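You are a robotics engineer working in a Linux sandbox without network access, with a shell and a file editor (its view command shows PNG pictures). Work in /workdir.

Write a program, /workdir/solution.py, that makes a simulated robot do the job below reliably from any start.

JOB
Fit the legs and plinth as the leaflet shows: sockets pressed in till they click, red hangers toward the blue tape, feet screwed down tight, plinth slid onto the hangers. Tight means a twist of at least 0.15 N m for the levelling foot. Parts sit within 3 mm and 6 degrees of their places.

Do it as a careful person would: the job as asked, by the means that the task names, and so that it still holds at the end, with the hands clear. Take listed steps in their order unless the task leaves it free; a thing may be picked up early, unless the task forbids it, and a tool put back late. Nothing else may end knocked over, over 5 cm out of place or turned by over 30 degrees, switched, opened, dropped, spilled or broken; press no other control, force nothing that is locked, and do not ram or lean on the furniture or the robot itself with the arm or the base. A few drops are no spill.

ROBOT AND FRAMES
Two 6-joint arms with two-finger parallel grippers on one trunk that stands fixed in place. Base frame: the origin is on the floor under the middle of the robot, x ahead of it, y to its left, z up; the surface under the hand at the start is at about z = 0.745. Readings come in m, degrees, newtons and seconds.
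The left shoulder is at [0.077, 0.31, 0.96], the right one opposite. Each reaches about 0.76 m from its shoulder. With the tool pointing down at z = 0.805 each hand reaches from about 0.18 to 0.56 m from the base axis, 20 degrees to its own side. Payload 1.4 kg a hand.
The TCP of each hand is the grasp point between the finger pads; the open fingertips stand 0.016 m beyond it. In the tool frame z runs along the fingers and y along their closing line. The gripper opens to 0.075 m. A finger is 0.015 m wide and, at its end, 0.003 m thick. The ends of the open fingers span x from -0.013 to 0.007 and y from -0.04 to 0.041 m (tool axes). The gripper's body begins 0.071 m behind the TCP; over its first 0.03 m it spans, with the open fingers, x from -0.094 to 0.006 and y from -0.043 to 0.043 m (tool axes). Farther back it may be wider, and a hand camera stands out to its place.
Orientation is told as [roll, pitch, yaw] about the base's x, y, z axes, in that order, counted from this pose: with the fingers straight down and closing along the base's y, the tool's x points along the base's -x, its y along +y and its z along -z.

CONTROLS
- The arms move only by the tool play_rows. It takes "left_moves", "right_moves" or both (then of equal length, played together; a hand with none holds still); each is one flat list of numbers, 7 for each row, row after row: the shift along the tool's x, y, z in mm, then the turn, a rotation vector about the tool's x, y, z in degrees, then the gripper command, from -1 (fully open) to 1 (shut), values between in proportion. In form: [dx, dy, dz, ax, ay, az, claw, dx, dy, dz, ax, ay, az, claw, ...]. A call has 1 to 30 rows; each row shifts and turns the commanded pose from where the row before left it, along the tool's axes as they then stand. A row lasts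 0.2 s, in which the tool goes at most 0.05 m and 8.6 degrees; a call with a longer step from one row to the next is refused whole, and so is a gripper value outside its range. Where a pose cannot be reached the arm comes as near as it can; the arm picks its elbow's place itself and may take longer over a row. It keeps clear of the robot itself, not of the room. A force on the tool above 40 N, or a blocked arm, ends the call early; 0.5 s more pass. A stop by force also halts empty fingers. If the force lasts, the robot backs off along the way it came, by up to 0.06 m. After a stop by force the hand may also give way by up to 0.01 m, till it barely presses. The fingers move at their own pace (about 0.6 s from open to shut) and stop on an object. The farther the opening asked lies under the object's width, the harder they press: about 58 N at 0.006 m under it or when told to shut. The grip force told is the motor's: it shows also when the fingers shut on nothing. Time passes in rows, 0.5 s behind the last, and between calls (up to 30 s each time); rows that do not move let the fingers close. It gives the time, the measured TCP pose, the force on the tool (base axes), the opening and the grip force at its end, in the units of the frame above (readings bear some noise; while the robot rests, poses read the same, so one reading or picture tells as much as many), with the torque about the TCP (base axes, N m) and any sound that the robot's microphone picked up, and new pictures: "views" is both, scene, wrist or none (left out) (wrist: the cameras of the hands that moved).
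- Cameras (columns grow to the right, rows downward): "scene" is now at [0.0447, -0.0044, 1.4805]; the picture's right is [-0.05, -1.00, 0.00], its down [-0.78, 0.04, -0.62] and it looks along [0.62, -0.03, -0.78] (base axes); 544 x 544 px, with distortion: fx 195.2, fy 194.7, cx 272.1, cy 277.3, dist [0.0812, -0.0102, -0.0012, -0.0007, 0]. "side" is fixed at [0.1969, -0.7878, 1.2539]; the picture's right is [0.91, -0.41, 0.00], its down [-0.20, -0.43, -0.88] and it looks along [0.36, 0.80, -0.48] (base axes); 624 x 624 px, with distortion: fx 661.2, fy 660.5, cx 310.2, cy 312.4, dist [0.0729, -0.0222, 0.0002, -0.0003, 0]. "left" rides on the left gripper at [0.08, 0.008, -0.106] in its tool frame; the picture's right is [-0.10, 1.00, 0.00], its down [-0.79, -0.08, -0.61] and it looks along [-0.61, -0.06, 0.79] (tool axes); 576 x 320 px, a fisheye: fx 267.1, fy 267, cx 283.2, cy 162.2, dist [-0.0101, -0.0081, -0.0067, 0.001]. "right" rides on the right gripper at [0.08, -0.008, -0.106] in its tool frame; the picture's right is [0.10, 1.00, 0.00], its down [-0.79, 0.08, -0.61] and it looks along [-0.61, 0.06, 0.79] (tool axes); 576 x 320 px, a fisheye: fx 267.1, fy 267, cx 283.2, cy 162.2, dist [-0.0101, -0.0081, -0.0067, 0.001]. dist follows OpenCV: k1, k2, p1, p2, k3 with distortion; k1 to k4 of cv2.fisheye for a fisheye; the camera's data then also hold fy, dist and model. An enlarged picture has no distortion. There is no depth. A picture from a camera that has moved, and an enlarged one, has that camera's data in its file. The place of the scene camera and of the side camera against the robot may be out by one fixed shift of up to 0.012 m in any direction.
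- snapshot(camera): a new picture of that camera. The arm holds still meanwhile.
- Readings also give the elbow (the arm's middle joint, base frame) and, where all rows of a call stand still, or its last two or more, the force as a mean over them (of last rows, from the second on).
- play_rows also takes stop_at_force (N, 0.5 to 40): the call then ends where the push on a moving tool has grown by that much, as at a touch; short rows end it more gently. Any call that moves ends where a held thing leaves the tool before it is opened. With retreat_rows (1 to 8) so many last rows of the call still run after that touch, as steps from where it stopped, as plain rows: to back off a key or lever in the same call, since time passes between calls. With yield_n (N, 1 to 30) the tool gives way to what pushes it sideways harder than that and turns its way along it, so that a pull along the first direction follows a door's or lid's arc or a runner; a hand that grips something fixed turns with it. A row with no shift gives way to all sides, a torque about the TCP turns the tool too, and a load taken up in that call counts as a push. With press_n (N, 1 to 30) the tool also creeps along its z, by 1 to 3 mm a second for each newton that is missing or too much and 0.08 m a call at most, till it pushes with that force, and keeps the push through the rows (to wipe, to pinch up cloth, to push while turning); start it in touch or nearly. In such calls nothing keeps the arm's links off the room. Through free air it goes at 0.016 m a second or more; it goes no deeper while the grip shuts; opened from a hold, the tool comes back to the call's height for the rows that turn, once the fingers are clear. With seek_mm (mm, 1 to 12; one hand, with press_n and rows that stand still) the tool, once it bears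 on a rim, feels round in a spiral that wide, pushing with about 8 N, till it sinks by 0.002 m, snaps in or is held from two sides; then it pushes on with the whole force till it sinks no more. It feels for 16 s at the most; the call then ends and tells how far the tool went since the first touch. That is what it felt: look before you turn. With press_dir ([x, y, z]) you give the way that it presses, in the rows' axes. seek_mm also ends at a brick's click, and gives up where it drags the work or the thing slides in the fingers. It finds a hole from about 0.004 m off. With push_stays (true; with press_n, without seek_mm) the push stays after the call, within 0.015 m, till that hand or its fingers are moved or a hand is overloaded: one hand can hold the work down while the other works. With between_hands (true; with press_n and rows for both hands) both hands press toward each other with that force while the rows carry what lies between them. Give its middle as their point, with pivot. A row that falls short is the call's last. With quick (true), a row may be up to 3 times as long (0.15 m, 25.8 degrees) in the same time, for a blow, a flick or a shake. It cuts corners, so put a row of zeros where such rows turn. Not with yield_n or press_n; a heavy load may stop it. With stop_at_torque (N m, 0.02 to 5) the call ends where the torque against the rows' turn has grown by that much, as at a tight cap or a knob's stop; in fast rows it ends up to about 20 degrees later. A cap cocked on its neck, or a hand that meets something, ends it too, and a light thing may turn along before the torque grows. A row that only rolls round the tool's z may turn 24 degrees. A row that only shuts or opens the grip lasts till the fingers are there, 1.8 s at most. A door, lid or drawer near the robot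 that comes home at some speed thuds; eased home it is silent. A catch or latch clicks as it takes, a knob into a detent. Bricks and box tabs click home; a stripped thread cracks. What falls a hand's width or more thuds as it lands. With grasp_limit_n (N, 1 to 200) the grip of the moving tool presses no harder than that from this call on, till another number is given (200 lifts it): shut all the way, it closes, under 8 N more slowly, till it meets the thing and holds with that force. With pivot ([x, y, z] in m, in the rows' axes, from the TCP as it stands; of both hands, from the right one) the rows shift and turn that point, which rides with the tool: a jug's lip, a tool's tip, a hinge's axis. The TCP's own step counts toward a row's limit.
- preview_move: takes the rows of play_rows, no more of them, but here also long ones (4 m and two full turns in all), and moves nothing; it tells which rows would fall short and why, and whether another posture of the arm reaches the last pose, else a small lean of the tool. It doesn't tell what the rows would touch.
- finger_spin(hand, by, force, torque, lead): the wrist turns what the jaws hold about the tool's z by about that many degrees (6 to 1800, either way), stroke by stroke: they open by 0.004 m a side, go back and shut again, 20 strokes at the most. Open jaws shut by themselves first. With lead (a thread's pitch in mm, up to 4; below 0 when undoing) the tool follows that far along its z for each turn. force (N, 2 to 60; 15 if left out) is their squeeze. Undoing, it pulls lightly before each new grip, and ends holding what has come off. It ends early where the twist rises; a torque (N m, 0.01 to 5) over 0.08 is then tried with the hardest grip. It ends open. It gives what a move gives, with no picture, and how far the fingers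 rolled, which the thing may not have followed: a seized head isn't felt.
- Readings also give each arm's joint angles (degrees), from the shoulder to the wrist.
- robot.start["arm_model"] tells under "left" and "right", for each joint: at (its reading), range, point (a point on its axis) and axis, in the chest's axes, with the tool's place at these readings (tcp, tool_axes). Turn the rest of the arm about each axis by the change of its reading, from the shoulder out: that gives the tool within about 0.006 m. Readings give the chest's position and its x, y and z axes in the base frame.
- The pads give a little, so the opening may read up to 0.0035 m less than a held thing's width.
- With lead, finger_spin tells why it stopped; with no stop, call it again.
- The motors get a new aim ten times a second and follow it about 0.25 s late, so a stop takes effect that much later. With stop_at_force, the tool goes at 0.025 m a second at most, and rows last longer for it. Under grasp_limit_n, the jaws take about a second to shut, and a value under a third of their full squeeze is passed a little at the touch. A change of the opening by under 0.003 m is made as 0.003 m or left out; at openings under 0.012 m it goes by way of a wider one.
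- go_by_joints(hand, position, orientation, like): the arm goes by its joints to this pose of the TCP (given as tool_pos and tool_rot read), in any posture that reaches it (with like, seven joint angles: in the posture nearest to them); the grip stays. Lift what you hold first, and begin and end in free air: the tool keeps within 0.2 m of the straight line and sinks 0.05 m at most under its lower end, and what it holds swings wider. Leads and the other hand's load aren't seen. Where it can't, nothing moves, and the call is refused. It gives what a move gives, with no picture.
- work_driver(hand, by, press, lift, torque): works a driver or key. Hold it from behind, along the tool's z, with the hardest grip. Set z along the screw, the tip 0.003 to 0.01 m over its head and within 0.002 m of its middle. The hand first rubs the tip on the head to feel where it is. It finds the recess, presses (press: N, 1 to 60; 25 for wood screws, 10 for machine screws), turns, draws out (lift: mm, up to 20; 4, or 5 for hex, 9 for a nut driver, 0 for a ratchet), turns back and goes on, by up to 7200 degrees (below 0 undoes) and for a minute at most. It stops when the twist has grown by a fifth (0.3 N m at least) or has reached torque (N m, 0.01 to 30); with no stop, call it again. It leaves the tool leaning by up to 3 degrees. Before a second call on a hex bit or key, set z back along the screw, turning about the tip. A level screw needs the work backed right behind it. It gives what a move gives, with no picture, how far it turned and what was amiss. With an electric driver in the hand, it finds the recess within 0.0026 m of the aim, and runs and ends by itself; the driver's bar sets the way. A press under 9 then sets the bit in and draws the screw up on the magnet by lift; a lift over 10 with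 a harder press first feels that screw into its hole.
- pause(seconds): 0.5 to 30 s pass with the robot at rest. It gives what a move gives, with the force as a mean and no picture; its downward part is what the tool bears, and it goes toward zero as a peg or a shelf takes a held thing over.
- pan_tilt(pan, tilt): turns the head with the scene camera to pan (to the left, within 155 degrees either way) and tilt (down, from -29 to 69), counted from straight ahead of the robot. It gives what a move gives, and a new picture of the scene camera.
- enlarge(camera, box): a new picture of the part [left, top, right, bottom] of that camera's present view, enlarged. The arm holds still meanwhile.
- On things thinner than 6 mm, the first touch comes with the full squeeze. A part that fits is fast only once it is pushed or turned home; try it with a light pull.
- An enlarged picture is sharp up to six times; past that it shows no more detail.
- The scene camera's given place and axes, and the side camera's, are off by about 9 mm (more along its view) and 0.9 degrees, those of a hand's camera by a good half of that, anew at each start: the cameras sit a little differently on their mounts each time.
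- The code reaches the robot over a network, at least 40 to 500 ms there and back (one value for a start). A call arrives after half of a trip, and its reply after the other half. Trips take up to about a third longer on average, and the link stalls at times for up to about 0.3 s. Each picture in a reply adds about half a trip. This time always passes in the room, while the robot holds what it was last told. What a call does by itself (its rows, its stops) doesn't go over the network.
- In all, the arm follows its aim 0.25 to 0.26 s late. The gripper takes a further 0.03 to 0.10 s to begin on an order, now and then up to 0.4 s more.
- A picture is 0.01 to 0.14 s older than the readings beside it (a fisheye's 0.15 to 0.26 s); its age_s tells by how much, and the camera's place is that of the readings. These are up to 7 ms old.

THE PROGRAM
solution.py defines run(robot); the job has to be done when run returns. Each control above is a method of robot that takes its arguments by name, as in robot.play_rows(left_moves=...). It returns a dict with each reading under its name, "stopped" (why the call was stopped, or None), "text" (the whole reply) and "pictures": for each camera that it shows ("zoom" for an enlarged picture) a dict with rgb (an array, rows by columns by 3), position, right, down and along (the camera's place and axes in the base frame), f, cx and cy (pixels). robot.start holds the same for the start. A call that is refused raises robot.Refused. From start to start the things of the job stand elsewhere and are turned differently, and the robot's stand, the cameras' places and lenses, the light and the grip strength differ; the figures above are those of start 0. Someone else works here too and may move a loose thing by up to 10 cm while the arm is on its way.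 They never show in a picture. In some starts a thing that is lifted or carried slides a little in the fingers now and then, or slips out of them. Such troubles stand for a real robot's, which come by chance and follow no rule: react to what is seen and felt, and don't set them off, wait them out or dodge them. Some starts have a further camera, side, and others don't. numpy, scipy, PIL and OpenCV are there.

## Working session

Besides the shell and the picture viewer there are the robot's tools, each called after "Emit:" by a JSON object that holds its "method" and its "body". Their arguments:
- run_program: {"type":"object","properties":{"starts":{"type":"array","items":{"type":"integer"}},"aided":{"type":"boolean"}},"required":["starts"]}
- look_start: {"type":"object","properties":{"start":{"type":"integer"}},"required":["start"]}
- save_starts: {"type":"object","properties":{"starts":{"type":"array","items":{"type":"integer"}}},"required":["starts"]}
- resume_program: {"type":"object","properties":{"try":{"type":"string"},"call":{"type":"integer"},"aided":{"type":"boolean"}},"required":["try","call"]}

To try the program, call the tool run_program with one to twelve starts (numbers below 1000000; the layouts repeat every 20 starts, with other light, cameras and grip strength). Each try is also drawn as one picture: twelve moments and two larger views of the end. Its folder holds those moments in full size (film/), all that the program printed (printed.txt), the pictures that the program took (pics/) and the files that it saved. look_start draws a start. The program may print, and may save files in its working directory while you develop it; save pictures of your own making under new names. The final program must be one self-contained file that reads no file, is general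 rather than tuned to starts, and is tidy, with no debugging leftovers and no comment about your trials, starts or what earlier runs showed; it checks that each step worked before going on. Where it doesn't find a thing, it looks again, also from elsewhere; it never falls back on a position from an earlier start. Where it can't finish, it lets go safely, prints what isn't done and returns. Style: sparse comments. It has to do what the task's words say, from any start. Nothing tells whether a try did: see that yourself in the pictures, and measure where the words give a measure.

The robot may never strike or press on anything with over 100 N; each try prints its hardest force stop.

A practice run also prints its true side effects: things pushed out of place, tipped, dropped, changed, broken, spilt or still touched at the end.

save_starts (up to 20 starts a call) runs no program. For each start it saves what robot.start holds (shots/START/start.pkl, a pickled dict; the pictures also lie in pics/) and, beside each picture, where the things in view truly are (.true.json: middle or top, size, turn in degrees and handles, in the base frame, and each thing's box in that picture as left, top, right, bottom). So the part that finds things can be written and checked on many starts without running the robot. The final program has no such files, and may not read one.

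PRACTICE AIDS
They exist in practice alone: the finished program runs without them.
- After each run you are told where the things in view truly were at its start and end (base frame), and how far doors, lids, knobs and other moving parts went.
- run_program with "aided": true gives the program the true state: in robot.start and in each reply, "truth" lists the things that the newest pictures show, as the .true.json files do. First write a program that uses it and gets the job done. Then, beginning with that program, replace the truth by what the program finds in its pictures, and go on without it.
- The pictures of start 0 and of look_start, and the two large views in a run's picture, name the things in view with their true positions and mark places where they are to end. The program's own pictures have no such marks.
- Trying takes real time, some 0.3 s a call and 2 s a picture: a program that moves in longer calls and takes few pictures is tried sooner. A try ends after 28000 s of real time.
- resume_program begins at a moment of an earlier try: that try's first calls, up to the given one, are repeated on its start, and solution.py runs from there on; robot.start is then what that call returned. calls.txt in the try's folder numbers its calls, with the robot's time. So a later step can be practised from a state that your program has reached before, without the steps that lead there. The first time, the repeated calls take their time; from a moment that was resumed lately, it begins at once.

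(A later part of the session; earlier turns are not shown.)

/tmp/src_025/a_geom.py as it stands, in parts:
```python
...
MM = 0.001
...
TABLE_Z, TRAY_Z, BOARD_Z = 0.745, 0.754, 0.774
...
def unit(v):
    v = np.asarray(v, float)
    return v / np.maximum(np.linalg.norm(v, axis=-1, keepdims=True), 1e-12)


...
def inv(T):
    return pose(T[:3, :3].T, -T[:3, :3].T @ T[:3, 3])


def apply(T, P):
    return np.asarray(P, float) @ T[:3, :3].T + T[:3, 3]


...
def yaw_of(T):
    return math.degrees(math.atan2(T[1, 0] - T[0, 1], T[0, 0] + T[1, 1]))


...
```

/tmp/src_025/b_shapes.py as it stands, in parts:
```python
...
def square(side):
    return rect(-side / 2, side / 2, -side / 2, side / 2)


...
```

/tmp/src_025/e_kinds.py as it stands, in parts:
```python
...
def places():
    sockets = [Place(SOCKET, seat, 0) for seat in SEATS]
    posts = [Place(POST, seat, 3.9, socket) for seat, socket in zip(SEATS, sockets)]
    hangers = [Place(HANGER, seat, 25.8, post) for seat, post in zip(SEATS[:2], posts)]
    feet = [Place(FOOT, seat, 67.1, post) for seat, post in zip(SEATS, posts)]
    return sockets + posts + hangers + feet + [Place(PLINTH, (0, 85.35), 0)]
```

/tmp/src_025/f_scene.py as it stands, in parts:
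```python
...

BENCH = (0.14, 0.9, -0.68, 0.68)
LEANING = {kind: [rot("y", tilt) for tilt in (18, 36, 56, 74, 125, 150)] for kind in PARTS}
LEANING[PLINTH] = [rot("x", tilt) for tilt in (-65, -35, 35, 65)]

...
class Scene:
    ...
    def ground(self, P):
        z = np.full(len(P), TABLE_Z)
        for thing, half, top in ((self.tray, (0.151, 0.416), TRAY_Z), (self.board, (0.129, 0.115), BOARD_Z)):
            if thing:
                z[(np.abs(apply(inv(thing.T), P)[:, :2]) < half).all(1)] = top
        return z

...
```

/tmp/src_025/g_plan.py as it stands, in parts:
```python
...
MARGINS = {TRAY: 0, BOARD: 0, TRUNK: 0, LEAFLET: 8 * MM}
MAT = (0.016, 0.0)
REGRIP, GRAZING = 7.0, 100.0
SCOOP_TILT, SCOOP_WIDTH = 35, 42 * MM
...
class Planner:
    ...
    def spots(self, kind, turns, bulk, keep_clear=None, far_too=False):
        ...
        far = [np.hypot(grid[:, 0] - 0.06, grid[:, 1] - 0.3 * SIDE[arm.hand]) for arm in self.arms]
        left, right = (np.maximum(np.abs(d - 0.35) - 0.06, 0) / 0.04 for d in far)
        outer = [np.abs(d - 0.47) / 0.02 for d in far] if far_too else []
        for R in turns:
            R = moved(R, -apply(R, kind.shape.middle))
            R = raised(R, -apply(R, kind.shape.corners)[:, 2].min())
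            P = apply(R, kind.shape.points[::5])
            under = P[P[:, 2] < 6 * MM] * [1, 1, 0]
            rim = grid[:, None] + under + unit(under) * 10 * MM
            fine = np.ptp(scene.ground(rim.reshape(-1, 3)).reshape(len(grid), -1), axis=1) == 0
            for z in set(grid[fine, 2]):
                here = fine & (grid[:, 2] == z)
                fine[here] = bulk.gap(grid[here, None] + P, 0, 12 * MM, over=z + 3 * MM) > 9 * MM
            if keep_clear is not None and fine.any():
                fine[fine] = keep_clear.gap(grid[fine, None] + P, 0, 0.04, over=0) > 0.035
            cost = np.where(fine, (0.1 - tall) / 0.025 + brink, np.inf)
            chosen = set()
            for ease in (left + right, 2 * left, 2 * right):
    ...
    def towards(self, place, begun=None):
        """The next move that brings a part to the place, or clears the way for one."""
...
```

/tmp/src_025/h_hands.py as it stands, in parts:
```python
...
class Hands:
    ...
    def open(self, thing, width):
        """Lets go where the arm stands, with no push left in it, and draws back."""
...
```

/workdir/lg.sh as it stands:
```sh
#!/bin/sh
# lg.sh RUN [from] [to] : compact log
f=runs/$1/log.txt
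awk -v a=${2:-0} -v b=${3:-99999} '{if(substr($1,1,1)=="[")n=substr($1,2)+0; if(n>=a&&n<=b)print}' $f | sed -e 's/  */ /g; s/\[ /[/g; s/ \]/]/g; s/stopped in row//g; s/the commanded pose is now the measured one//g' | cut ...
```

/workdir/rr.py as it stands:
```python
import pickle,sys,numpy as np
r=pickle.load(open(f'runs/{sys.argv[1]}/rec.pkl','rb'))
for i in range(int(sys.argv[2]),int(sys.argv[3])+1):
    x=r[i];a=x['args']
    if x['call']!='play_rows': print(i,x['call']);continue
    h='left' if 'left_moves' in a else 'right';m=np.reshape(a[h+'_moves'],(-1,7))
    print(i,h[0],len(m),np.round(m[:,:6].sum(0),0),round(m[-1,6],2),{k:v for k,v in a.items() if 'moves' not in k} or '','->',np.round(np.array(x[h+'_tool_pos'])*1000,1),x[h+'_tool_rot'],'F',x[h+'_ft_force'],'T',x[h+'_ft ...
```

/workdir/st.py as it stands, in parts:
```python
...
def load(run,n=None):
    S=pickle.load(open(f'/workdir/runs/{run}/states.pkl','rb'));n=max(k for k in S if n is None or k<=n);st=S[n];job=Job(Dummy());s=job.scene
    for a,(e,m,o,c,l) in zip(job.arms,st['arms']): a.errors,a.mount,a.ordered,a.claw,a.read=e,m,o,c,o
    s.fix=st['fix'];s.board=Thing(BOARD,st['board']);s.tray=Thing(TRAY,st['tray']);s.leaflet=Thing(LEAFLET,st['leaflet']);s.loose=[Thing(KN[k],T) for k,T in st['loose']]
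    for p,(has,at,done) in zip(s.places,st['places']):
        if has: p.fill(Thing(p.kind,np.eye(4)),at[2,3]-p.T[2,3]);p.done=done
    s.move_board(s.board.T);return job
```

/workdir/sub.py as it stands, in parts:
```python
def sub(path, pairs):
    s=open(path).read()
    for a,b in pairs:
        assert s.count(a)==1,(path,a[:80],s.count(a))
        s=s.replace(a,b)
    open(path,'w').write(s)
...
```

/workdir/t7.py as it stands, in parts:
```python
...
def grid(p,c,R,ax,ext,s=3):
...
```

View /tmp/a.png

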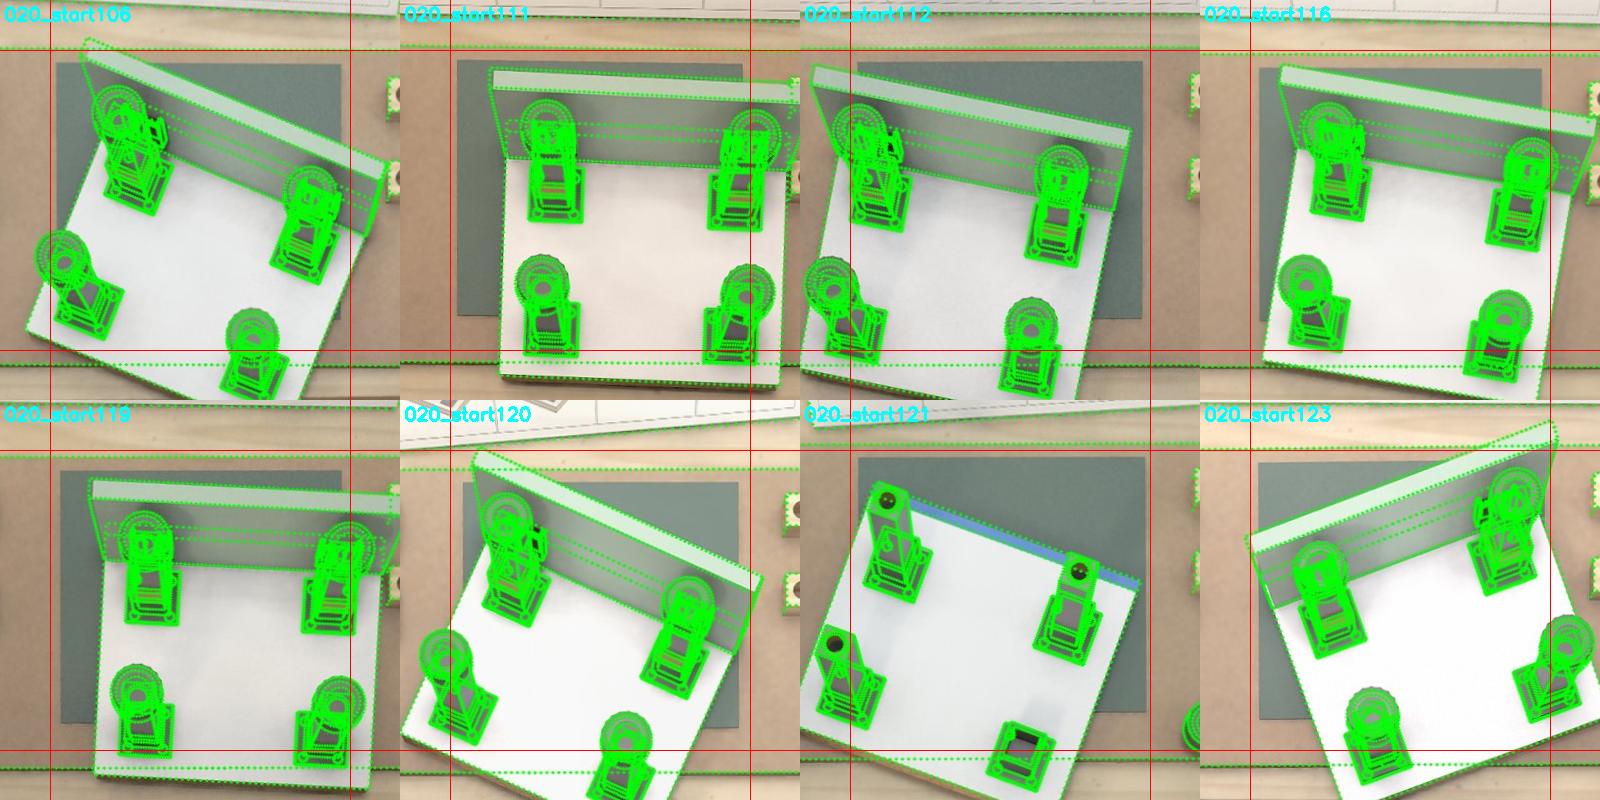

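```bash
cd /workdir && grep -n "TRAY_Z =\|BOARD_Z =\|TABLE_Z" src/a_geom.py src/b_shapes.py src/c_vision.py | head; python3 - <<'E'
from sub import *
sub('src/g_plan.py',[("MAT = (0.016, 0.0)\n",""),
("""            rim = grid[:, None] + under + unit(under) * 10 * MM
""","""            rim = grid[:, None] + np.concatenate([under + [x, y, 0] for x, y in square(18 * MM)])
""")])
sub('src/f_scene.py',[("BENCH = (0.14, 0.9, -0.68, 0.68)\n","BENCH = (0.14, 0.9, -0.68, 0.68)\nMAT = (0.016, 0.0)\n"),
("""        for thing, half, top in ((self.tray, (0.151, 0.416), TRAY_Z), (self.board, (0.129, 0.115), BOARD_Z)):
            if thing:
                z[(np.abs(apply(inv(thing.T), P)[:, :2]) < half).all(1)] = top
""","""        for thing, middle, half, top in ((self.tray, 0, (0.151, 0.416), TRAY_Z), (self.tray, MAT, (0.13, 0.144), TRAY_Z + 2 * MM),
                                         (self.board, 0, (0.129, 0.115), BOARD_Z)):
            if thing:
                z[(np.abs(apply(inv(thing.T), P)[:, :2] - middle) < half).all(1)] = top
""")])
E
grep -n "ground(" src/*.py | cut -c1-200; cat > /tmp/m.py <<'E'
exec(open('/workdir/st.py').read())
for run,n in (('025_start227',1081),('025_start247',1064)):
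    job=load(run,n);s=job.scene;t0=time.time()
    m=job.plan.towards(s.places[-1]);print(time.time()-t0,m.cost,m.arm.hand,m.last,m.goal[:3,3],yaw_of(m.goal))
    print(apply(inv(s.tray.T)@m.goal,[[-.134,0,0],[-.134,.016,0],[.134,0,0],[.134,.016,0]])*1000)
E
python3 /tmp/m.py; cat src/i_job.py
```

```text
src/a_geom.py:13:TABLE_Z, TRAY_Z, BOARD_Z = 0.745, 0.754, 0.774
src/f_scene.py:153:    def ground(self, P):
src/f_scene.py:165:            T = moved(T, way * (P[:, 2] - self.ground(P)).min() / -way[2])
src/g_plan.py:177:        grid[:, 2] = scene.ground(grid)
src/g_plan.py:190:            fine = np.ptp(scene.ground(rim.reshape(-1, 3)).reshape(len(grid), -1), axis=1) == 0
src/g_plan.py:294:            if self.scene.ground(before).max() < before[0, 2] - 5 * MM:
0.18997478485107422 18.62008892210541 right False [ 0.38 -0.13  0.75] 0.0
[[-138.88 -246.78    0.  ]
 [-139.23 -230.79    0.  ]
 [ 129.05 -240.91    0.  ]
 [ 128.7  -224.92    0.  ]]
0.17099714279174805 18.931932831500227 right False [ 0.39 -0.15  0.75] 0.0
[[-138.94 -245.67    0.  ]
 [-139.15 -229.68    0.  ]
 [ 129.04 -242.02    0.  ]
 [ 128.82 -226.03    0.  ]]


# ---------------------------------------------------------------- the job

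# To start a part by one corner: that corner's distance from the axis and height (mm), the tilt, how far it is set in (mm),
# and the force that holds it down.
CORNERS = {SOCKET: (24, -10, 7, 2.2, 4.5), POST: (18.4, 0, 10, 6, 3), HANGER: (18.8, 0, 10, -5, 3)}
PITCH, FOOT_WIDTH = 3 * MM, 42.4 * MM
# The twist that makes a foot tight, and the greater one that is ordered, as the joints' friction takes its share (N m).
TIGHT, TWIST = 0.15, 0.55


def hooked(T):
    """Whether the plinth, at T in its seat's axes, has both clips round their hangers and not in front of them."""
    return np.abs(apply(T, [[0.085, 0, 0.035], [-0.085, 0, 0.035]])[:, 1]).max() < 4.2 * MM


class Job(Hands):
    def see_board(self, views, thing):
        """Finds the floor in a wide and a close view, leaving out of it a part whose pose is in doubt."""
        scene, B = self.scene, self.scene.board.T
        shape, blockers = scene.assembly(thing), self.blockers(scene.loose)
        if thing and thing is not self.held:
            blockers.append(thing.blocker(2.5 * MM))
        best, above = Fit(B), blockers + [part.blocker(1.5 * MM) for part in scene.fitted]
        for prior in (spread(3, 0.8, self.arm.pose, B), spread([12, 12, 3], [0.8, 0.8, 3]), spread([45, 45, 3], [0.8, 0.8, 10])):
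            found = fit(shape, hunt(shape, B, views[0], prior, blockers).T, views, spread(3, 0.8), blockers, reaches=(3, 2, 2))
            best = max(best, found, key=lambda f: f.merit)
            bare = fit(BOARD.shape, best.T, views[:1], spread(0.01, 0.01), above, reaches=(2,))
            if bare.good(0.85, 40):
                break
        dbg(f"floor {bare.support:.2f}", views[0], shape, B, best, blockers)  #DBG
        if not (best.good(0.7) or bare.good(0.8, 40)):
            raise Trouble("the floor is not where it was")
        scene.move_board(best.T)
        return best.T

    def see_fitted(self, view, B, place):
        """Fits the part at a place; it may have sunk to its seat, and lean a little."""
        others = [(p.kind.shape.solids, B @ p.at, 0.3 * MM) for p in self.scene.places if p.thing and p is not place]
        blockers = self.blockers(self.scene.loose) + others + [(BOARD.shape.solids, B, -1 * MM)]
        kind, seat = place.kind, B @ place.T
        prior = spread([1.2, 1.2, 2.5 + 0.4 * place.height / MM], 2)
        found = hunt(kind.shape, raised(seat, place.height * 0.7), view, prior, blockers)
        dbg("fitted " + kind.name, view, kind.shape, seat, found, blockers)  #DBG
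        return found

    def look_at(self, place):
        """Looks at a place and measures the held part anew. Returns the floor's pose as the hand sees it, and the close view."""
        seat = self.scene.board.T @ place.T
        axis = seat[:3, 3] + UP * np.array([[BOARD_Z - seat[2, 3]], [TOUCH[place.kind]]])
        parts = [around(apply(seat, place.kind.shape.corners), 0.015)] + ([self.held_corners()] if self.held else [])
        views = [self.arm.look(np.concatenate([around(axis, margin)] + parts)) for margin in (0.13, 0.045)]
        if self.held:
            self.in_hand(views[1])
        return self.see_board(views, place.thing), views[1]

    def approach(self, place):
        """Brings the held part over its place. Returns the seat's pose on the floor, which follows a post that leans."""
        arm, kind = self.arm, place.kind
        for _ in range(3):
            aimed = self.scene.board.T @ place.T @ WAITING[kind] @ inv(self.H)
            self.travel(aimed if kind is PLINTH else lifted(arm, aimed))
            B, view = self.look_at(place)
            seated = B @ place.T @ inv(self.H)
            room = self.plan.bulk(self.held).room(seated, hand_balls(arm.hand, arm.width, arm.width))
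            free = min(freedom(arm, seated), freedom(arm, seated, UP * TOUCH[kind]))
            if free < 0 or room < -5 * MM or angle(seated[:3, 2], -UP) > 72:
                raise Trouble(f"the {kind.name} does not lie in the fingers as it should")
            change = offset(aimed, B @ place.T @ WAITING[kind] @ inv(self.H))
            if size(change[:3]) < 8 * MM and size(change[3:]) < 0.12:
                break
        if place.base is None or place.base.kind is not POST:
            return place.T
        found, foot = self.see_fitted(view, B, place.base), B @ place.base.T
        if found.count > 40 and found.support < 0.5:
            raise Trouble("the post is not in its place")
        if not found.good() or size(off_axis(POST, found.T, foot, view)[:2]) > 4 * MM:
            return place.T
        top = apply(found.T, UP * 0.078)
        ray = top - view.T[:3, 3]
        x, y, _ = apply(inv(foot), top + ray * (apply(foot, UP * 0.078)[2] - top[2]) / ray[2])
        log("  post's top", x / MM, y / MM)  #DBG
        return shift(*np.clip([x, y], -2 * MM, 2 * MM)) @ place.T

    def poise(self, place, on_floor, start):
        """Brings the held part by sight to `start` in the seat's axes, and returns the seat's pose."""
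        seat = self.scene.board.T @ on_floor
        self.glide(raised(seat @ start, 6 * MM) @ inv(self.H), 8 * MM)
        for _ in range(2):
            self.glide(seat @ start @ inv(self.H), 4 * MM)
            self.arm.settle(seat @ start @ inv(self.H), 1 * MM, 2)
            seat = self.look_at(place)[0] @ on_floor
            miss = offset(self.arm.pose @ self.H, seat @ start)
            log("  poised", mmdeg(miss))  #DBG
            if size(miss[:3]) > 15 * MM:
                raise Trouble(f"the {place.kind.name} or the floor has moved")
            if size(miss[:3]) < 3.5 * MM:
                break
        self.arm.settle(seat @ start @ inv(self.H), 0.8 * MM, 2)
        return seat

    def bearing(self, share=0.5):
        """Returns what makes an order from a pose of the held part and a force on a point of it."""
        arm, H = self.arm, self.H
        bias = offset(arm.read, arm.ordered) * share
        return lambda T, force, at=(0, 0, 0): arm.pushing(nudged(arm.aim(T @ inv(H)), bias), force, apply(H, at))

    def height(self, seat):
        return (inv(seat) @ self.arm.pose @ self.H)[2, 3]

    def start_by_corner(self, place, on_floor, attempt):
        """Dips one corner in with the part tilted, draws it against the sides, and sets the part upright."""
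        kind = place.kind
        radius, low, tilt, inset, weight = CORNERS[kind]

        def at(d, degrees, share, depth):
            corner, R = (d * radius + UP * low) * MM, turn(np.cross(UP, d) * math.radians(degrees))
            return pose(R, corner - d * inset * share * MM + UP * (TOUCH[kind] - depth * MM)) @ pose(None, -corner)

        ways = [unit([x, y, 0]) for x, y in square(2)]
        tools = np.array([self.scene.board.T @ on_floor @ at(d, tilt, 1, -4) @ inv(self.H) for d in ways])
        room = self.plan.bulk(self.held).room(tools, hand_balls(self.arm.hand, self.arm.width, self.arm.width))
        cost = strain(self.arm, tools) + crowding(room + 2 * MM)
        d = ways[np.argsort(cost)[attempt % max(1, np.sum(cost < cost.min() + 8))]]
        seat = self.poise(place, on_floor, at(d, tilt, 1, -4))
        bear, corner, down = self.bearing(), (d * radius + UP * low) * MM, -UP * weight
        side = seat[:3, :3] @ d * np.sign(inset) * 2.8
        sway = np.cross(UP, side) * (0.45 if kind is SOCKET else 0)
        rows = [bear(seat @ at(d, tilt, 1, depth), down * t, corner)
                for depth, t in ((-2, 0), (0, 0.2), (1.5, 0.6), (2, 1), (2, 1))]
        rows += [bear(seat @ at(d, tilt, 1 - t, 2), down + side * t + sway * s, corner)
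                 for t, s in zip(np.minimum(np.arange(1, 13) / 8, 1), np.tile([1, 1, -1, -1], 3))]
        rows += [bear(seat @ at(d, degrees, 0, 2), down - UP + side, corner) for degrees in np.linspace(tilt, -1, 10)]
        rows += [bear(seat @ at(d, 0, 0, 2 + i * 0.4) @ rot("z", 1.2 * math.sin(i * 1.3)), down - UP + side * t, corner * t)
                 for i, t in enumerate(np.linspace(1, 0, 15))]
        self.go(rows)
        log("  corner", seat[:3, :3] @ d, cost, "lean", angle(self.arm.pose[:3, 2], -UP), "depth", (TOUCH[kind] - self.height(seat)) / MM, mmdeg(offset(seat, self.arm.pose @ self.H)))  #DBG
        return seat, bear, self.height(seat) < TOUCH[kind] - 6.5 * MM or self.seen_in(place, on_floor, 2.3 * MM)

    def start_foot(self, place, on_floor, attempt):
        """Stirs the stem round on the post. It is in when pushes from all sides no longer shift it."""
        seat = self.poise(place, on_floor, shift(z=TOUCH[FOOT] + 4 * MM))
        bear, touch, tips = self.bearing(), raised(seat, TOUCH[FOOT] - 2 * MM), []
        rows = [bear(raised(touch, z * MM), -UP * force) for z, force in ((4, 0), (2, 0.5), (0, 1.5), (0, 3), (0, 3))]
        rows += [bear(touch, np.array([math.cos(a) * force, math.sin(a) * force, -3]))
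                 for a, force in zip(np.arange(24) * 0.8 + attempt, np.linspace(0.8, 2.6, 24))]
        self.go(rows + [bear(touch, -UP * 3)])
        log("  stirred", (TOUCH[FOOT] - self.height(seat)) / MM, mmdeg(offset(seat, self.arm.pose @ self.H)))  #DBG
        for x, y in ((1, 0), (-1, 0), (0, 1), (0, -1)):
            self.go([bear(touch, np.array([x * force, y * force, -1.5])) for force in (0, 1, 2, 3, 3)])
            tips.append((self.arm.pose @ self.H)[:2, 3])
        self.go([bear(touch, -UP * 2)] * 2)
        log("  side test", np.ptp(tips, axis=0) / MM, (TOUCH[FOOT] - self.height(seat)) / MM)  #DBG
        travel = np.ptp(tips, axis=0).max()
        return seat, bear, travel < 7.5 * MM or travel < 12 * MM and self.seen_in(place, on_floor, 0.8 * MM)

    def start_plinth(self, place, on_floor, attempt):
        """Lays the plinth against the hangers, and slides it to and fro on them till the clips drop on."""
        def at(x, y, depth):
            return shift(x * MM, y * MM, TOUCH[PLINTH] - depth * MM)

        seat = self.poise(place, on_floor, at(0, 2, -5))
        bear, against, middle = self.bearing(1), -seat[:3, 1] * 1.5, (0, 0, 30 * MM)
        rows = [bear(seat @ at(0, 2 - 3.5 * t, -5 + 2 * t), against * t, middle) for t in (0.25, 0.5, 0.75, 1, 1)]
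        rows += [bear(seat @ at(0, -1.5, depth), against - UP * force, middle)
                 for depth, force in ((-1, 0.5), (1, 1.5), (3, 2.5), (4, 3), (5, 3))]
        self.go(rows)
        for span in (4, 8, 12):
            log("  plinth", (TOUCH[PLINTH] - self.height(seat)) / MM, mmdeg(offset(seat, self.arm.pose @ self.H)))  #DBG
            if self.height(seat) < TOUCH[PLINTH] - 6 * MM:
                break
            self.go([bear(seat @ at(span * math.sin(a) * (-1)**attempt, -1, 5) @ rot("y", 0.7 * math.sin(3 * a)),
                          against * math.cos(a / 2)**2 - UP * 3, middle) for a in np.linspace(0, 2 * math.pi, 25)])
        return seat, bear, self.seen_in(place, on_floor, 5.5 * MM)

    def seen_in(self, place, on_floor, depth):
        """Whether the held part is seen on the seat's axis, and by `depth` lower than where it first touches."""
        T = inv(self.look_at(place)[0] @ on_floor) @ self.arm.pose @ self.H
        log("  in?", T[0, 3] / MM, T[1, 3] / MM, (TOUCH[place.kind] - T[2, 3]) / MM, yaw_of(T))  #DBG
        return T[2, 3] < TOUCH[place.kind] - depth and (hooked(T) if place.kind is PLINTH else size(T[:2, 3]) < 3.5 * MM)

    def draw_out(self, place, on_floor, bear):
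        """Lifts the held part a little after a miss. Returns whether it has come free."""
        T = self.arm.pose @ self.H
        self.go([bear(raised(T, z) @ rot("z", math.sin(i * 1.3)), UP * 0) for i, z in enumerate(np.linspace(0, 11 * MM, 8))]
                + [bear(raised(T, 11 * MM), UP * 0)])
        return place.kind is not SOCKET or not self.seen_in(place, on_floor, 0.5 * MM)

    def slide_home(self, seat, bear, force):
        """Works the part down to its seat with small wriggles."""
        spin = 0.3 if self.held.kind is PLINTH else 1.0
        heights = np.r_[np.arange(self.height(seat), -2 * MM, -2.5 * MM), [-2 * MM] * 6]
        wriggled = [raised(seat, z) @ rot("z", spin * math.sin(i * 1.3)) @ rot("xy"[i // 4 % 2], 0.6 * math.sin(i * 1.57))
                    for i, z in enumerate(heights)]
        self.go([bear(T, -UP * force) for T in wriggled + [seat]])
        log("  slid", mmdeg(offset(seat, self.arm.pose @ self.H)))  #DBG

    def press_home(self, seat, bear):
        """Presses harder and harder till the socket clicks. Returns whether it did."""
        arm, last = self.arm, 4
        arm.heard = ""
        for force in (14, 22, 30, 38):
            stop = arm.play([bear(seat, -UP * f) for f in np.linspace(last, force, 4)] + [bear(seat, -UP * force)] * 2)
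            log("  press", force, mmdeg(offset(seat, arm.pose @ self.H)), arm.force, stop, arm.heard)  #DBG
            if "snap" in arm.heard or stop:
                break
            last = force
        arm.play(line(arm.ordered, bear(seat, -UP * 2), 10 * MM, 3))
        return "snap" in arm.heard

    def first_turn(self, seat, bear):
        """Turns a foot as far as the hand can go round, so that its thread holds."""
        start = raised(seat, self.height(seat))
        turns = [start @ rot("z", -degrees) for degrees in range(0, 150, 6)]
        tools = np.array(turns) @ inv(self.H)
        room = self.plan.bulk(self.held).room(tools, hand_balls(self.arm.hand, self.arm.width, self.arm.width + PLAY))
        count = max(1, np.cumprod((room > 3 * MM) & (freedom(self.arm, tools) > 5)).sum())
        self.go([bear(T, -UP * 3) for T in turns[:count]])
        log("  first turn", count * 6, mmdeg(offset(seat, self.arm.pose @ self.H)))  #DBG

    def fit_held(self, place):
        kind, thing = place.kind, self.held
        start = {FOOT: self.start_foot, PLINTH: self.start_plinth}.get(kind, self.start_by_corner)
        on_floor = self.approach(place)
        place.tries = max(1, place.tries)
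        for attempt in range(6):
            seat, bear, started = start(place, on_floor, attempt)
            if started or not self.draw_out(place, on_floor, bear):
                break
        else:
            raise Trouble(f"the {kind.name} does not go in")
        self.scene.loose.remove(thing)
        place.fill(thing, self.height(seat))
        self.push_home(place, seat, bear)

    def push_home(self, place, seat, bear):
        thing, clicked = place.thing, False
        if place.kind is SOCKET:
            clicked = self.press_home(seat, bear)
        elif place.kind is FOOT:
            self.first_turn(seat, bear)
        else:
            self.slide_home(seat, bear, 2 + 2 * min(place.tries, 4))
        place.fill(thing, 0 if clicked else self.height(seat))
        place.done = clicked
        thing.T = self.scene.board.T @ place.at
        self.open(thing, self.held_width + 1 * MM)
        self.inspect(place, clicked)

    def inspect(self, place, clicked):
        """Looks at a part that has been let go at its place, and notes whether it is home."""
        kind, felt = place.kind, place.height
        B, view = self.look_at(place)
        found = self.see_fitted(view, B, place)
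        miss, lean = off_axis(kind, found.T, B @ place.T, view), angle(found.T[:3, 2], B[:3, 2])
        log("  inspect", kind.name, miss / MM, "lean", lean, "felt", felt / MM, clicked)  #DBG
        if not found.good(0.55, 20) or not (hooked(inv(B @ place.T) @ found.T) if kind is PLINTH else size(miss[:2]) < 5 * MM):
            raise Trouble(f"the {kind.name} is not seen in its place")
        if kind is SOCKET:
            place.done = miss[2] < (3.5 * MM if clicked else 1 * MM * (place.tries > 1))
        elif kind is not FOOT:
            place.done = min(miss[2], (miss[2] + felt) / 2) < (1.5 + 0.7 * place.tries) * MM and lean < 5
        place.fill(place.thing, 0 if place.done else miss[2])
        self.scene.move_board(B)

    def regrip(self, move):
        """Takes hold of a part that is at its place. Returns the floor's pose as the hand sees it."""
        place = move.thing.place
        for _ in range(2):
            before = move.thing.T
            self.hover(move)
            B, view = self.look_at(place)
            if size(offset(before, move.thing.T)[:3]) < 8 * MM:
                break
        found = self.see_fitted(view, B, place)
        miss = off_axis(place.kind, found.T, B @ place.T, view)
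        if not found.good(0.55, 20) or size(miss[:2]) > 8 * MM:
            raise Trouble(f"the {place.kind.name} is not seen in its place")
        middle = place.kind.shape.middle
        move.thing.T = moved(found.T, apply(B @ place.T, middle) + miss - apply(found.T, middle))
        self.take(move)
        return B

    def finish(self, place):
        """Pushes again on a part that is at its place but not home, or starts it anew if it is not really in."""
        thing = place.thing
        place.tries += 1
        move = self.plan.hold_for(thing, fitting=True)
        if move.cost == np.inf:
            raise Trouble(f"the {place.kind.name} cannot be gripped where it is")
        seat = self.regrip(move) @ place.T
        bear = self.bearing(0)
        if (self.height(seat) > TOUCH[place.kind] - 2 * MM or place.tries % 4 == 0) and self.draw_out(place, place.T, bear):
            place.clear()
            self.scene.loose.append(thing)
            self.glide(raised(seat, TOUCH[place.kind] + 10 * MM) @ inv(self.H), 4 * MM)
            self.fit_held(place)
        else:
            self.push_home(place, seat, bear)

    def twist(self, more):
        """Twists the held foot while pressing on it, so that the floor stays put. Returns the degrees by which it gives."""
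        arm, before = self.arm, self.arm.read
        arm.play(line(arm.ordered, arm.pushing(before, -UP * 10 * more, self.H[:3, 3], -UP * TWIST * more), 12 * MM, 2))
        log("    harder" if more > 1 else "    twist", -math.degrees(offset(before, arm.read)[5]), arm.reply[arm.hand + "_ft_torque"], arm.force, arm.width / MM)  #DBG
        return -math.degrees(offset(before, arm.read)[5])

    def holds_twist(self):
        """Whether the held foot comes to a stand, and then bears well over the twist that makes it tight."""
        self.twist(1)
        if all(self.twist(1) >= 0.6 for _ in range(8)):
            return False
        for _ in range(4):
            self.twist(1.35)
            if self.arm.torque > 3 * TIGHT:
                break
        return self.arm.torque > 2 * TIGHT

    def wind(self, T, span, near):
        """Turns the held foot through one stroke, slowly when it is near its seat. Returns the turn and whether it is tight."""
        arm, start, tight = self.arm, self.arm.read, False

        def order(degrees, force):
            return arm.pushing(arm.aim(T @ rot("z", -degrees) @ inv(self.H)), -UP * force, self.H[:3, 3])

        if near:
            self.go([order(0, force) for force in (2, 4, 6, 8)])
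        stop = arm.play([order(s, 8 if near else 2) for s in np.linspace(0, span, 1 + math.ceil(span / (3 if near else 8)))[1:]],
                        stop_at_torque=0.15 if near else 0.25)
        log("  wound", -math.degrees(offset(start, arm.read)[5]), span, near, stop, arm.reply[arm.hand + "_ft_torque"], arm.width / MM)  #DBG
        if stop and arm.width > FOOT_WIDTH - 6 * MM:
            arm.grip(0, grasp_limit_n=200)
            tight = self.holds_twist()
        return -math.degrees(offset(start, arm.read)[5]), tight

    def screw(self, place):
        """Turns a foot down stroke by stroke till it is seen on its seat and holds against the twist."""
        foot, gaps, sunk, tight, near, before = place.thing, [], 0.0, False, False, None
        arm, G, span = self.plan.stroke(foot)
        if not span:
            raise Trouble("the foot cannot be turned where it is")
        foot.T = planned = pose(None, foot.T[:3, 3])
        self.hover(Move(0, arm, foot, G=G, width=FOOT_WIDTH))
        self.H = inv(G)
        for _ in range(10 + 1500 // span):
            B, view = self.look_at(place)
            found = self.see_fitted(view, B, place)
            miss = off_axis(FOOT, found.T, B @ place.T, view)
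            if not found.good(0.5, 20) or size(miss[:2]) > 6 * MM:
                raise Trouble("the foot is not on its post")
            gaps.append(miss[2] + sunk)
            gap = np.median(gaps[-5:]) - sunk
            dragged = near and wrap(yaw_of(before) - yaw_of(B)) > 8
            log("  stroke: gap", gap / MM, miss / MM, "yaw", yaw_of(B), B[:2, 3], tight, dragged)  #DBG
            place.done = (tight or dragged) and min(gap, miss[2]) < 1.5 * MM
            place.fill(foot, 0 if place.done else gap)
            T, before = pose(None, (B @ place.at)[:3, 3] + miss * [1, 1, 0]), B
            if place.done or size((T - planned)[:2, 3]) > 12 * MM:
                break
            self.go([arm.aim(T @ rot("z", -s) @ G) for s in np.arange(max(0, -math.degrees(offset(T @ G, arm.pose)[5])), 4, -8)])
            self.glide(T @ G, 10 * MM)
            arm.settle(T @ G, 1.5 * MM, 2)
            near = gap - PITCH * span / 360 < 1 * MM
            arm.grip(0, grasp_limit_n=200 if near else 25)
            if abs(arm.width - FOOT_WIDTH) > 4 * MM:
                raise Trouble("the foot is not in the fingers")
            turned, tight = self.wind(T, span, near)
            sunk += PITCH * turned / 360
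            arm.play(line(arm.ordered, arm.read, 10 * MM))
            arm.grip(FOOT_WIDTH + PLAY, grasp_limit_n=200)
        self.scene.move_board(self.scene.board.T)
        self.open(foot, FOOT_WIDTH)

    def carry_out(self, move, place=None):
        log("MOVE", move.arm.hand, move.thing.kind.name, move.cost, move.last, move.start[:3, 3], move.goal[:3, 3], angle((move.start @ move.G)[:3, 2], -UP), angle((move.goal @ move.G)[:3, 2], -UP))  #DBG
        if self.fetch(move):
            if move.last:
                self.fit_held(place)
            else:
                self.put_down(move.goal)

    def shift_board(self):
        """Draws the floor by a fitted part to where the rest of the work is within easy reach, if it is not now."""
        scene, plan = self.scene, self.plan
        for B in plan.better_board():
            move = cheapest(plan.hold_for(thing, B) for thing in scene.fitted if thing.place.done and thing.kind in (SOCKET, POST))
            way = line(scene.board.T, B, 20 * MM)
            blocking = {thing for T in [scene.board.T] + way for thing in plan.intruders(BOARD, T, 12 * MM)}
            clearing = [plan.out_of_the_way(thing, *way) for thing in blocking]
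            if max(m.cost for m in [move] + clearing) >= GRAZING:
                continue
            if clearing:
                self.carry_out(cheapest(clearing))
                return True
            log("DRAG", move.arm.hand, mmdeg(offset(scene.board.T, B)))  #DBG
            arm, start = move.arm, scene.board.T
            self.regrip(move)
            if size(offset(start, scene.board.T)[:3]) < 10 * MM:
                grasped = inv(scene.board.T) @ arm.pose
                self.go([arm.aim(T @ grasped) for T in line(scene.board.T, B, 5 * MM, 1.5)])
                arm.settle(B @ grasped, 4 * MM, 2)
                scene.move_board(arm.pose @ inv(grasped))
                log("  dragged", mmdeg(offset(B, scene.board.T)), arm.force)  #DBG
            self.open(move.thing, move.width)
            self.survey()
            return True
        return False

    def next_place(self):
        """Near sockets go in first, so that the floor can be drawn by them; of the other parts the far ones."""
        for kind in PARTS:
            todo = [place for place in self.scene.places if place.kind is kind and not place.done]
            if todo:
                return min(todo, key=lambda p: (self.scene.board.T @ p.T)[0, 3] * (1 if kind is SOCKET else -1) - bool(p.thing))
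        return None

    def step(self, place, begun):
        """Does one thing toward filling the place. Returns the part that it has begun with, if any."""
        if (not place.thing or place.tries > 1) and sum(p.done for p in self.scene.places) >= 2 and self.shift_board():
            return None
        if place.thing:
            return self.screw(place) if place.kind is FOOT else self.finish(place)
        for thing in self.scene.loose:
            if place.kind is PLINTH and on_clips(thing):
                return self.stand_up(thing)
        move = self.plan.towards(place, begun)
        if move.cost == np.inf:
            raise Trouble(f"no {place.kind.name} can be brought to its place")
        self.carry_out(move, place)
        return move.thing

    def let_go(self):
        """After trouble: leaves the held part where it is safe, and takes the hand away."""
        arm = self.arm
        if self.held and not self.held.place:
            try:
                self.go(line(arm.ordered, arm.read) + line(arm.read, arm.aim(lifted(arm, arm.pose, arm.pose[2, 3] + 0.03)), 8 * MM))
                return self.set_aside()
            except Trouble:
                log("TROUBLE in let_go", traceback.format_exc()[-60:])  #DBG
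                if self.held:
                    below = self.scene.grounded(self.held.kind.shape, arm.pose @ self.H)
                    arm.play(line(arm.ordered, arm.aim(below @ inv(self.H)), 8 * MM), stop_at_force=8)
        if arm:
            arm.play(line(arm.ordered, arm.read, 10 * MM))
            self.held = None
            arm.grip(arm.width + PLAY if arm.claw > 0.9 else arm.width, grasp_limit_n=200)
            arm.play(line(arm.ordered, arm.aim(lifted(arm, backed(arm.pose, 0.05))), 10 * MM))

    def prepare(self, attempt):
        for arm in self.arms:
            self.park(arm)
        if attempt:
            self.robot.pan_tilt(pan=(-1)**attempt * 8, tilt=50)
            self.scene.forget()
        self.survey()
        before = self.scene.board.T
        learnt = [self.calibrate(arm) for arm in self.arms]
        self.survey()
        if not all(learnt) or size(offset(before, self.scene.board.T) * [1, 1, 1, 0.1, 0.1, 0.1]) > 3 * MM:
            raise Trouble("the hands' cameras do not agree with the head's")

    def work(self):
        prepared, begun, troubles, trouble = False, None, 0, None
        for _ in range(150):
            try:
                if trouble:
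                    self.let_go()
                    self.plan.vary(1.5 * (troubles - 1))
                if troubles > 8:
                    break
                if not prepared:
                    self.prepare(troubles)
                    prepared, troubles, trouble = True, 0, None
                if trouble or self.next_place() is None:
                    self.survey()
                place = self.next_place()
                if place is None:
                    return
                if trouble and troubles > 1 and not place.thing:
                    self.look_again(place.kind)
                done, trouble = sum(p.done for p in self.scene.places), None
                begun = self.step(place, begun)
                if sum(p.done for p in self.scene.places) > done:
                    troubles = 0
                    self.plan.vary(0)
            except Exception as error:
                log("TROUBLE", error if isinstance(error, Trouble) else traceback.format_exc())  #DBG
                troubles, trouble = troubles + 1, error
        print("Giving up:", trouble or "no headway")


def run(robot):
    job = Job(robot)
    job.work()
    undone = [place.kind.name for place in job.scene.places if not place.done]
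    if undone:
        print("Not done:", ", ".join(f"{undone.count(name)} x {name}" for name in dict.fromkeys(undone)))
```

```bash
cd /workdir && for r in runs/024_* runs/025_*; do echo "== $r $(tail -1 $r/log.txt | cut -c1-60)"; grep -h "TROUBLE\|! play_rows.*[Ff]orce\|blocked\|thud\|refused" $r/log.txt | cut -c1-200 | head -5; done
```

```text
== runs/024_start201 [1263 2239] END real 3783.25 cpu 294.27
[57 112] TROUBLE the socket is not where it was
[274 486]       ! play_rows snap stopped in row 6 (left hand): the arm was blocked; the commanded pose is now the measured one
[275 487]   press 22 [ 3.77 -0.92 -0.88 -0.56 -0.84  0.11] [-7.7  3.8 -0.7] stopped in row 6 (left hand): the arm was blocked; the commanded pose is now the measured one snap
== runs/024_start202 [1320 2590] END real 4316.51 cpu 273.76
[265 536]       ! play_rows None stopped in row 18 (left hand): the force on the tool passed its limit at 40 N (the readings are from after the stop); the commanded pose is now the measured one
[266 537] TROUBLE stopped in row 18 (left hand): the force on the tool passed its limit at 40 N (the readings are from after the stop); the commanded pose is now the measured one
== runs/024_start204 [1159 1918] END real 3449.7 cpu 350.84
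[87 174] TROUBLE the socket is not where it was
== runs/024_start205 [1135 1965] END real 3374.43 cpu 263.81
== runs/024_start207 [1276 2456] END real 3481.7 cpu 372.29
[128 214] TROUBLE the floor is not where it was
[955 1686]       ! play_rows thud None
[956 1686] TROUBLE the foot is not where it was
[970 1699] TROUBLE no foot can be brought to its place
[1009 1801] TROUBLE no foot can be brought to its place
== runs/024_start209 [1269 2100] END real 3573.89 cpu 286.59
[277 441] TROUBLE the socket does not go in
== runs/024_start214 [1220 2494] END real 4006.07 cpu 356.06
== runs/024_start215 [1049 1902] END real 3263.17 cpu 215.19
== runs/024_start217 [1092 1891] END real 3322.07 cpu 285.12
== runs/024_start218 [1269 2481] END real 4014.95 cpu 256.39
[271 490]       ! play_rows snap stopped in row 6 (left hand): the arm was blocked; the commanded pose is now the measured one
[272 491]   press 22 [-0.57 -1.52  0.01  0.1  -0.31 -0.28] [-0.3  1.6 -0.8] stopped in row 6 (left hand): the arm was blocked; the commanded pose is now the measured one snap
== runs/025_start203 [1172 2211] END real 4340.64 cpu 313.67
[229 441]       ! play_rows None stopped in row 6 (left hand): the arm was blocked; the commanded pose is now the measured one
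[230 442]   press 30 [ 2.49 -2.88 -2.82 -0.53 -1.05 -1.41] [-2.   1.8 -0.7] stopped in row 6 (left hand): the arm was blocked; the commanded pose is now the measured one 
[382 725] TROUBLE the arm cannot get there
[404 760]       ! rest refused ~~~~~~~~~~~~^^
== runs/025_start208 [1205 2159] END real 4131.1 cpu 343.8
[832 1481] TROUBLE the foot is not in the fingers
== runs/025_start210 [1209 2324] END real 4291.67 cpu 262.51
[809 1563] TROUBLE the foot is not where it was
== runs/025_start211 [1118 1884] END real 3624.08 cpu 228.4
== runs/025_start212 [1117 2147] END real 3961.12 cpu 216.93
[70 139]       ! play_rows snap stopped in row 4 (left hand): the force on the tool passed its limit at 40 N (the readings are from after the stop); the commanded pose is now the measured one
== runs/025_start213 [1186 2084] END real 4049.71 cpu 261.84
[188 329]       ! play_rows None stopped in row 6 (left hand): the arm was blocked; the commanded pose is now the measured one
[189 330]   press 30 [ 0.52 -0.17  1.04 -0.05 -1.1  -0.05] [-3.3  3.4 -0.1] stopped in row 6 (left hand): the arm was blocked; the commanded pose is now the measured one 
[288 483]       ! play_rows None stopped in row 6 (left hand): the arm was blocked; the commanded pose is now the measured one
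[289 484]   press 38 [ 5.03  2.05 -3.32  0.6  -1.18  0.66] [-2.7 -0.2  0.2] stopped in row 6 (left hand): the arm was blocked; the commanded pose is now the measured one 
== runs/025_start216 [1235 2042] END real 3891.27 cpu 284.12
[317 477] TROUBLE the post is not where it was
[993 1635] TROUBLE the foot is not where it was
[1009 1649] TROUBLE no foot can be brought to its place
== runs/025_start219 [1134 2067] END real 3941.18 cpu 271.0
== runs/025_start227 [1238 2194] END real 4132.0 cpu 287.62
[116 208] TROUBLE the socket is not where it was
[1107 2009] TROUBLE the plinth is not where it was
[1121 2021] TROUBLE the fallen plinth cannot be reached
[1133 2043] TROUBLE the fallen plinth cannot be reached
[1150 2067] TROUBLE the fallen plinth cannot be reached
== runs/025_start247 [1221 2140] END real 3869.26 cpu 299.52
[1090 1948] TROUBLE the plinth is not where it was
[1104 1960] TROUBLE the fallen plinth cannot be reached
[1116 1987] TROUBLE the fallen plinth cannot be reached
[1133 2011] TROUBLE the fallen plinth cannot be reached
[1150 2035] TROUBLE the fallen plinth cannot be reached
```

```bash
cd /workdir && ./lg.sh 025_start212 62 76 | cut -c1-230; python3 rr.py 025_start212 66 72 | cut -c1-250; echo; ./lg.sh 025_start203 372 410 | cut -c1-230;  python3 rr.py 025_start203 378 384 | cut -c1-250; echo; ./lg.sh 025_start216 985 1040 | cut -c1-200; for r in runs/024_* runs/025_*; do grep -h -i "hardest\|force stop" $r/printed.txt | head -2; done
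```

```text
[64 122] #16 in hand 0.96/193 [0.3 0.1 0.2 -0.2 -0.5 0.6]
[64 122] #17 floor 1.00 1.00/138 [-0.9 -0.7 1.1 -0.4 -0.1 -0.1]
[64 122] poised [-1.05 -0.1 0.97 -0.22 0.38 -0.6]
[68 135] corner [-0.71 -0.7 0.] [0.93 0.29 3.01 0.91] lean 15.42 depth 6.84 [-1.51 1.23 3.15 0.43 0.05 -0.19]
[69 137] press 14 [-2.69 1.57 -0.31 0.53 0.23 -0.15] [-0.24 -0.06 14.45] None 
[70 139] ! play_rows snap  4 (left hand): the force on the tool passed its limit at 40 N (the readings are from after the stop); 
[71 140] press 22 [-0.44 0.82 -0.47 0.33 -0.14 -0.03] [1. -1.4 -0.2]  4 (left hand): the force on the tool passed its limit at 40 N (the readings are from after the stop);  snap
66 l 1 [-2.  0. -2.  0. -0.  0.] 1.0  -> [390.9 -83.7 818.2] [6.1, -12.8, -92.8] F [-2.1, 1.7, 0.2] T [0.04, -0.03, -0.01] w 0.033  
67 l 30 [ 10. -21.  22.   9.  -3.  -2.] 1.0  -> [390.2 -83.1 804.4] [1.1, -17.4, -91.6] F [3.0, 1.0, 4.2] T [0.04, 0.01, -0.08] w 0.033  
68 l 12 [11. 10.  2. -1.  2.  1.] 1.0  -> [391.9 -80.8 803.4] [1.3, -17.3, -91.6] F [-0.8, 2.1, 4.7] T [0.03, -0.04, 0.09] w 0.033  
69 l 6 [ 27. -16.  28.   4.   5.  -2.] 1.0  -> [390.8 -80.5 799.9] [1.1, -17.2, -91.5] F [-1.3, 1.2, 14.4] T [0.05, 0.06, -0.05] w 0.033  
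70 l 6 [ 24. -14.  24.   4.   4.  -1.] 1.0  -> [393.2 -80.8 799.6] [1.5, -17.5, -91.4] F [4.8, -4.5, 1.5] T [0.11, 0.08, 0.04] w 0.033 snap stopped in row 4 (left hand): the force on the tool passed its limit a
71 go_by_joints
72 l 1 [ 5. -4.  6.  1.  1. -0.] 1.0  -> [392.7 -81.2 799.2] [1.4, -17.4, -91.4] F [1.5, -0.9, 1.8] T [0.05, 0.01, 0.01] w 0.033  

[376 712] #89 floor 0.99 0.70/1520 [0.6 -1.9 0.3 0.2 -0.9 -0.2]
[376 712] #90 fitted hanger 0.91/134 [0.3 -0.3 -0.7 -2.4 -2.2 0.3]
[376 712] inspect hanger [0.02 0.01 -0.41] lean 3.23 felt 0.0 False
[376 712] STEP hanger 9
[376 712] board effort 2.44 0
[376 712] MOVE right hanger 24.64 False [0.24 -0.31 0.75] [0.28 -0.06 0.77] 33.68 30.0
[377 720] ! ["right hand out of reach, approached as far as the arm can: row 23 (row 23: the arm would meet the robot's body; short by 0.017 m and 0.0 degrees)"]
[379 722] ! ["right hand out of reach, approached as far as the arm can: row 3 (row 3: the arm would meet the robot's body; short by 0.014 m and 0.0 degrees)"]
[381 724] ! ["right hand out of reach, approached as far as the arm can: row 3 (row 3: the arm would meet the robot's body; short by 0.013 m and 0.0 degrees)"]
[382 725] TROUBLE the arm cannot get there
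[398 737] still hanger 0.8 102
[398 737] still post 0.9 153
[398 737] still post 0.91 152
[398 737] still post 0.92 156
[398 737] #91 SURVEY board [0.36 -0.04] -72.21 0.85 missing [0, 0, 0, 0, 0] [('foot', 'any way', 0.6)]
[398 737] STEP hanger 9
[398 737] board effort 2.46 0
[398 737] MOVE right hanger 24.36 False [0.24 -0.31 0.75] [0.28 -0.06 0.77] 33.47 30.0
[400 755] ! ["right hand out of reach, approached as far as the arm can: row 23 (row 23: the arm would meet the robot's body; short by 0.004 m and 0.0 degrees)"]
[402 757] ! ["right hand out of reach, approached as far as the arm can: row 3 (row 3: the arm would meet the robot's body; short by 0.013 m and 0.0 degrees)"]
[404 760] ! ["right hand out of reach, approached as far as the arm can: row 3 (row 3: the arm would meet the robot's body; short by 0.014 m and 0.0 degrees)"]
[404 760] ! rest refused ~~~~~~~~~~~~^^
Refused: it found no way there; nothing moved

[404 760] TROUBLE the arm cannot get there
[405 761] ! rest refused ~~~~~~~~~~~~^^
Refused: it found no way there; nothing moved

[406 763] ! rest refused ~~~~~~~~~~~~^^
Refused: it found no way there; nothing moved

378 go_by_joints
379 r 5 [-10.  17.  33.   0.   1.  -0.] -0.69  -> [ 215.4 -277.5  841.8] [-24.8, 19.3, 52.9] F [0.4, 0.1, 0.5] T [0.01, 0.01, 0.0] w 0.0636  
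380 go_by_joints
381 r 5 [-13.  17.  35.   0.   0.  -0.] -0.69  -> [ 215.1 -278.1  841.9] [-24.8, 19.3, 52.8] F [-0.2, -1.6, 0.5] T [-0.01, -0.01, -0.03] w 0.0636  
382 go_by_joints
383 r 1 [-0.  0. -0.  0.  0.  0.] -0.69  -> [ 215.  -277.9  841.9] [-24.8, 19.3, 52.8] F [1.0, 0.0, 0.4] T [0.01, -0.02, 0.0] w 0.0636  
384 r 3 [0. 0. 0. 0. 0. 0.] -0.7 {'grasp_limit_n': 200} -> [ 215.  -277.9  841.9] [-24.8, 19.3, 52.8] F [-0.6, -0.3, -0.2] T [-0.04, 0.0, 0.0] w 0.0636  

[985 1615] put down [-0.94 -0.37 -2.04 -0.07 0.22 -0.03]
[988 1619] STEP foot 12
[988 1619] board effort 1.72 0
[988 1619] MOVE left foot 3.99 True [0.3 -0.02 0.78] [0.24 -0.09 0.84] 30.0 15.0
[993 1635] #212 locate foot 0.62/147 [6.1 1.6 4.2 51. 43.2 -15.]
[993 1635] TROUBLE the foot is not where it was
[1009 1649] still foot 0.96 134
[1009 1649] still foot 0.96 135
[1009 1649] still foot 0.99 136
[1009 1649] still hanger 0.81 96
[1009 1649] still hanger 0.8 99
[1009 1649] still post 0.91 154
[1009 1649] #213 SURVEY board [0.32 -0.01] -92.52 0.86 missing [0, 0, 0, 0, 0] [('foot', 'any way', 0.52)]
[1009 1649] STEP foot 12
[1009 1649] board effort 2.08 0
[1009 1649] TROUBLE no foot can be brought to its place
[1020 1649] still foot 0.96 134
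[1020 1649] still foot 0.97 135
[1020 1649] still foot 0.99 136
[1020 1649] still hanger 0.75 100
[1020 1649] still hanger 0.81 99
[1020 1649] still post 0.91 154
[1020 1649] #214 SURVEY board [0.32 -0.01] -92.51 0.86 missing [0, 0, 0, 0, 0] [('foot', 'any way', 0.52)]
[1023 1681] #215 locate foot 0.96/133 [1.7 -7.3 -29.2 -32.2 -87.7 22.2]
[1023 1681] STEP foot 12
[1023 1681] board effort 3.9 0
[1023 1681] MOVE right foot 25.73 True [0.31 -0.03 0.78] [0.24 -0.09 0.84] 17.71 60.0
[1029 1705] #216 locate foot 0.95/133 [0. 1.5 -0.9 -2.1 0. -2.7]
[1034 1710] take [-0.13 -0.58 -0.77 0.28 -0.01 -0.07] width 43.0 42.4
[1039 1722] #217 in hand 0.94/119 [0.4 -1.7 -1.3 -0.2 -0.3 0.]
[1039 1722] #218 floor 1.00 0.90/1600 [-4.3 2.2 -1.4 -0.1 0.4 -0.1]
[1039 1722] #219 fitted post 1.00/45 [0.3 -0.2 0.5 -2. -0.3 0.2]
[1039 1722] post's top -2.67 -0.28
```

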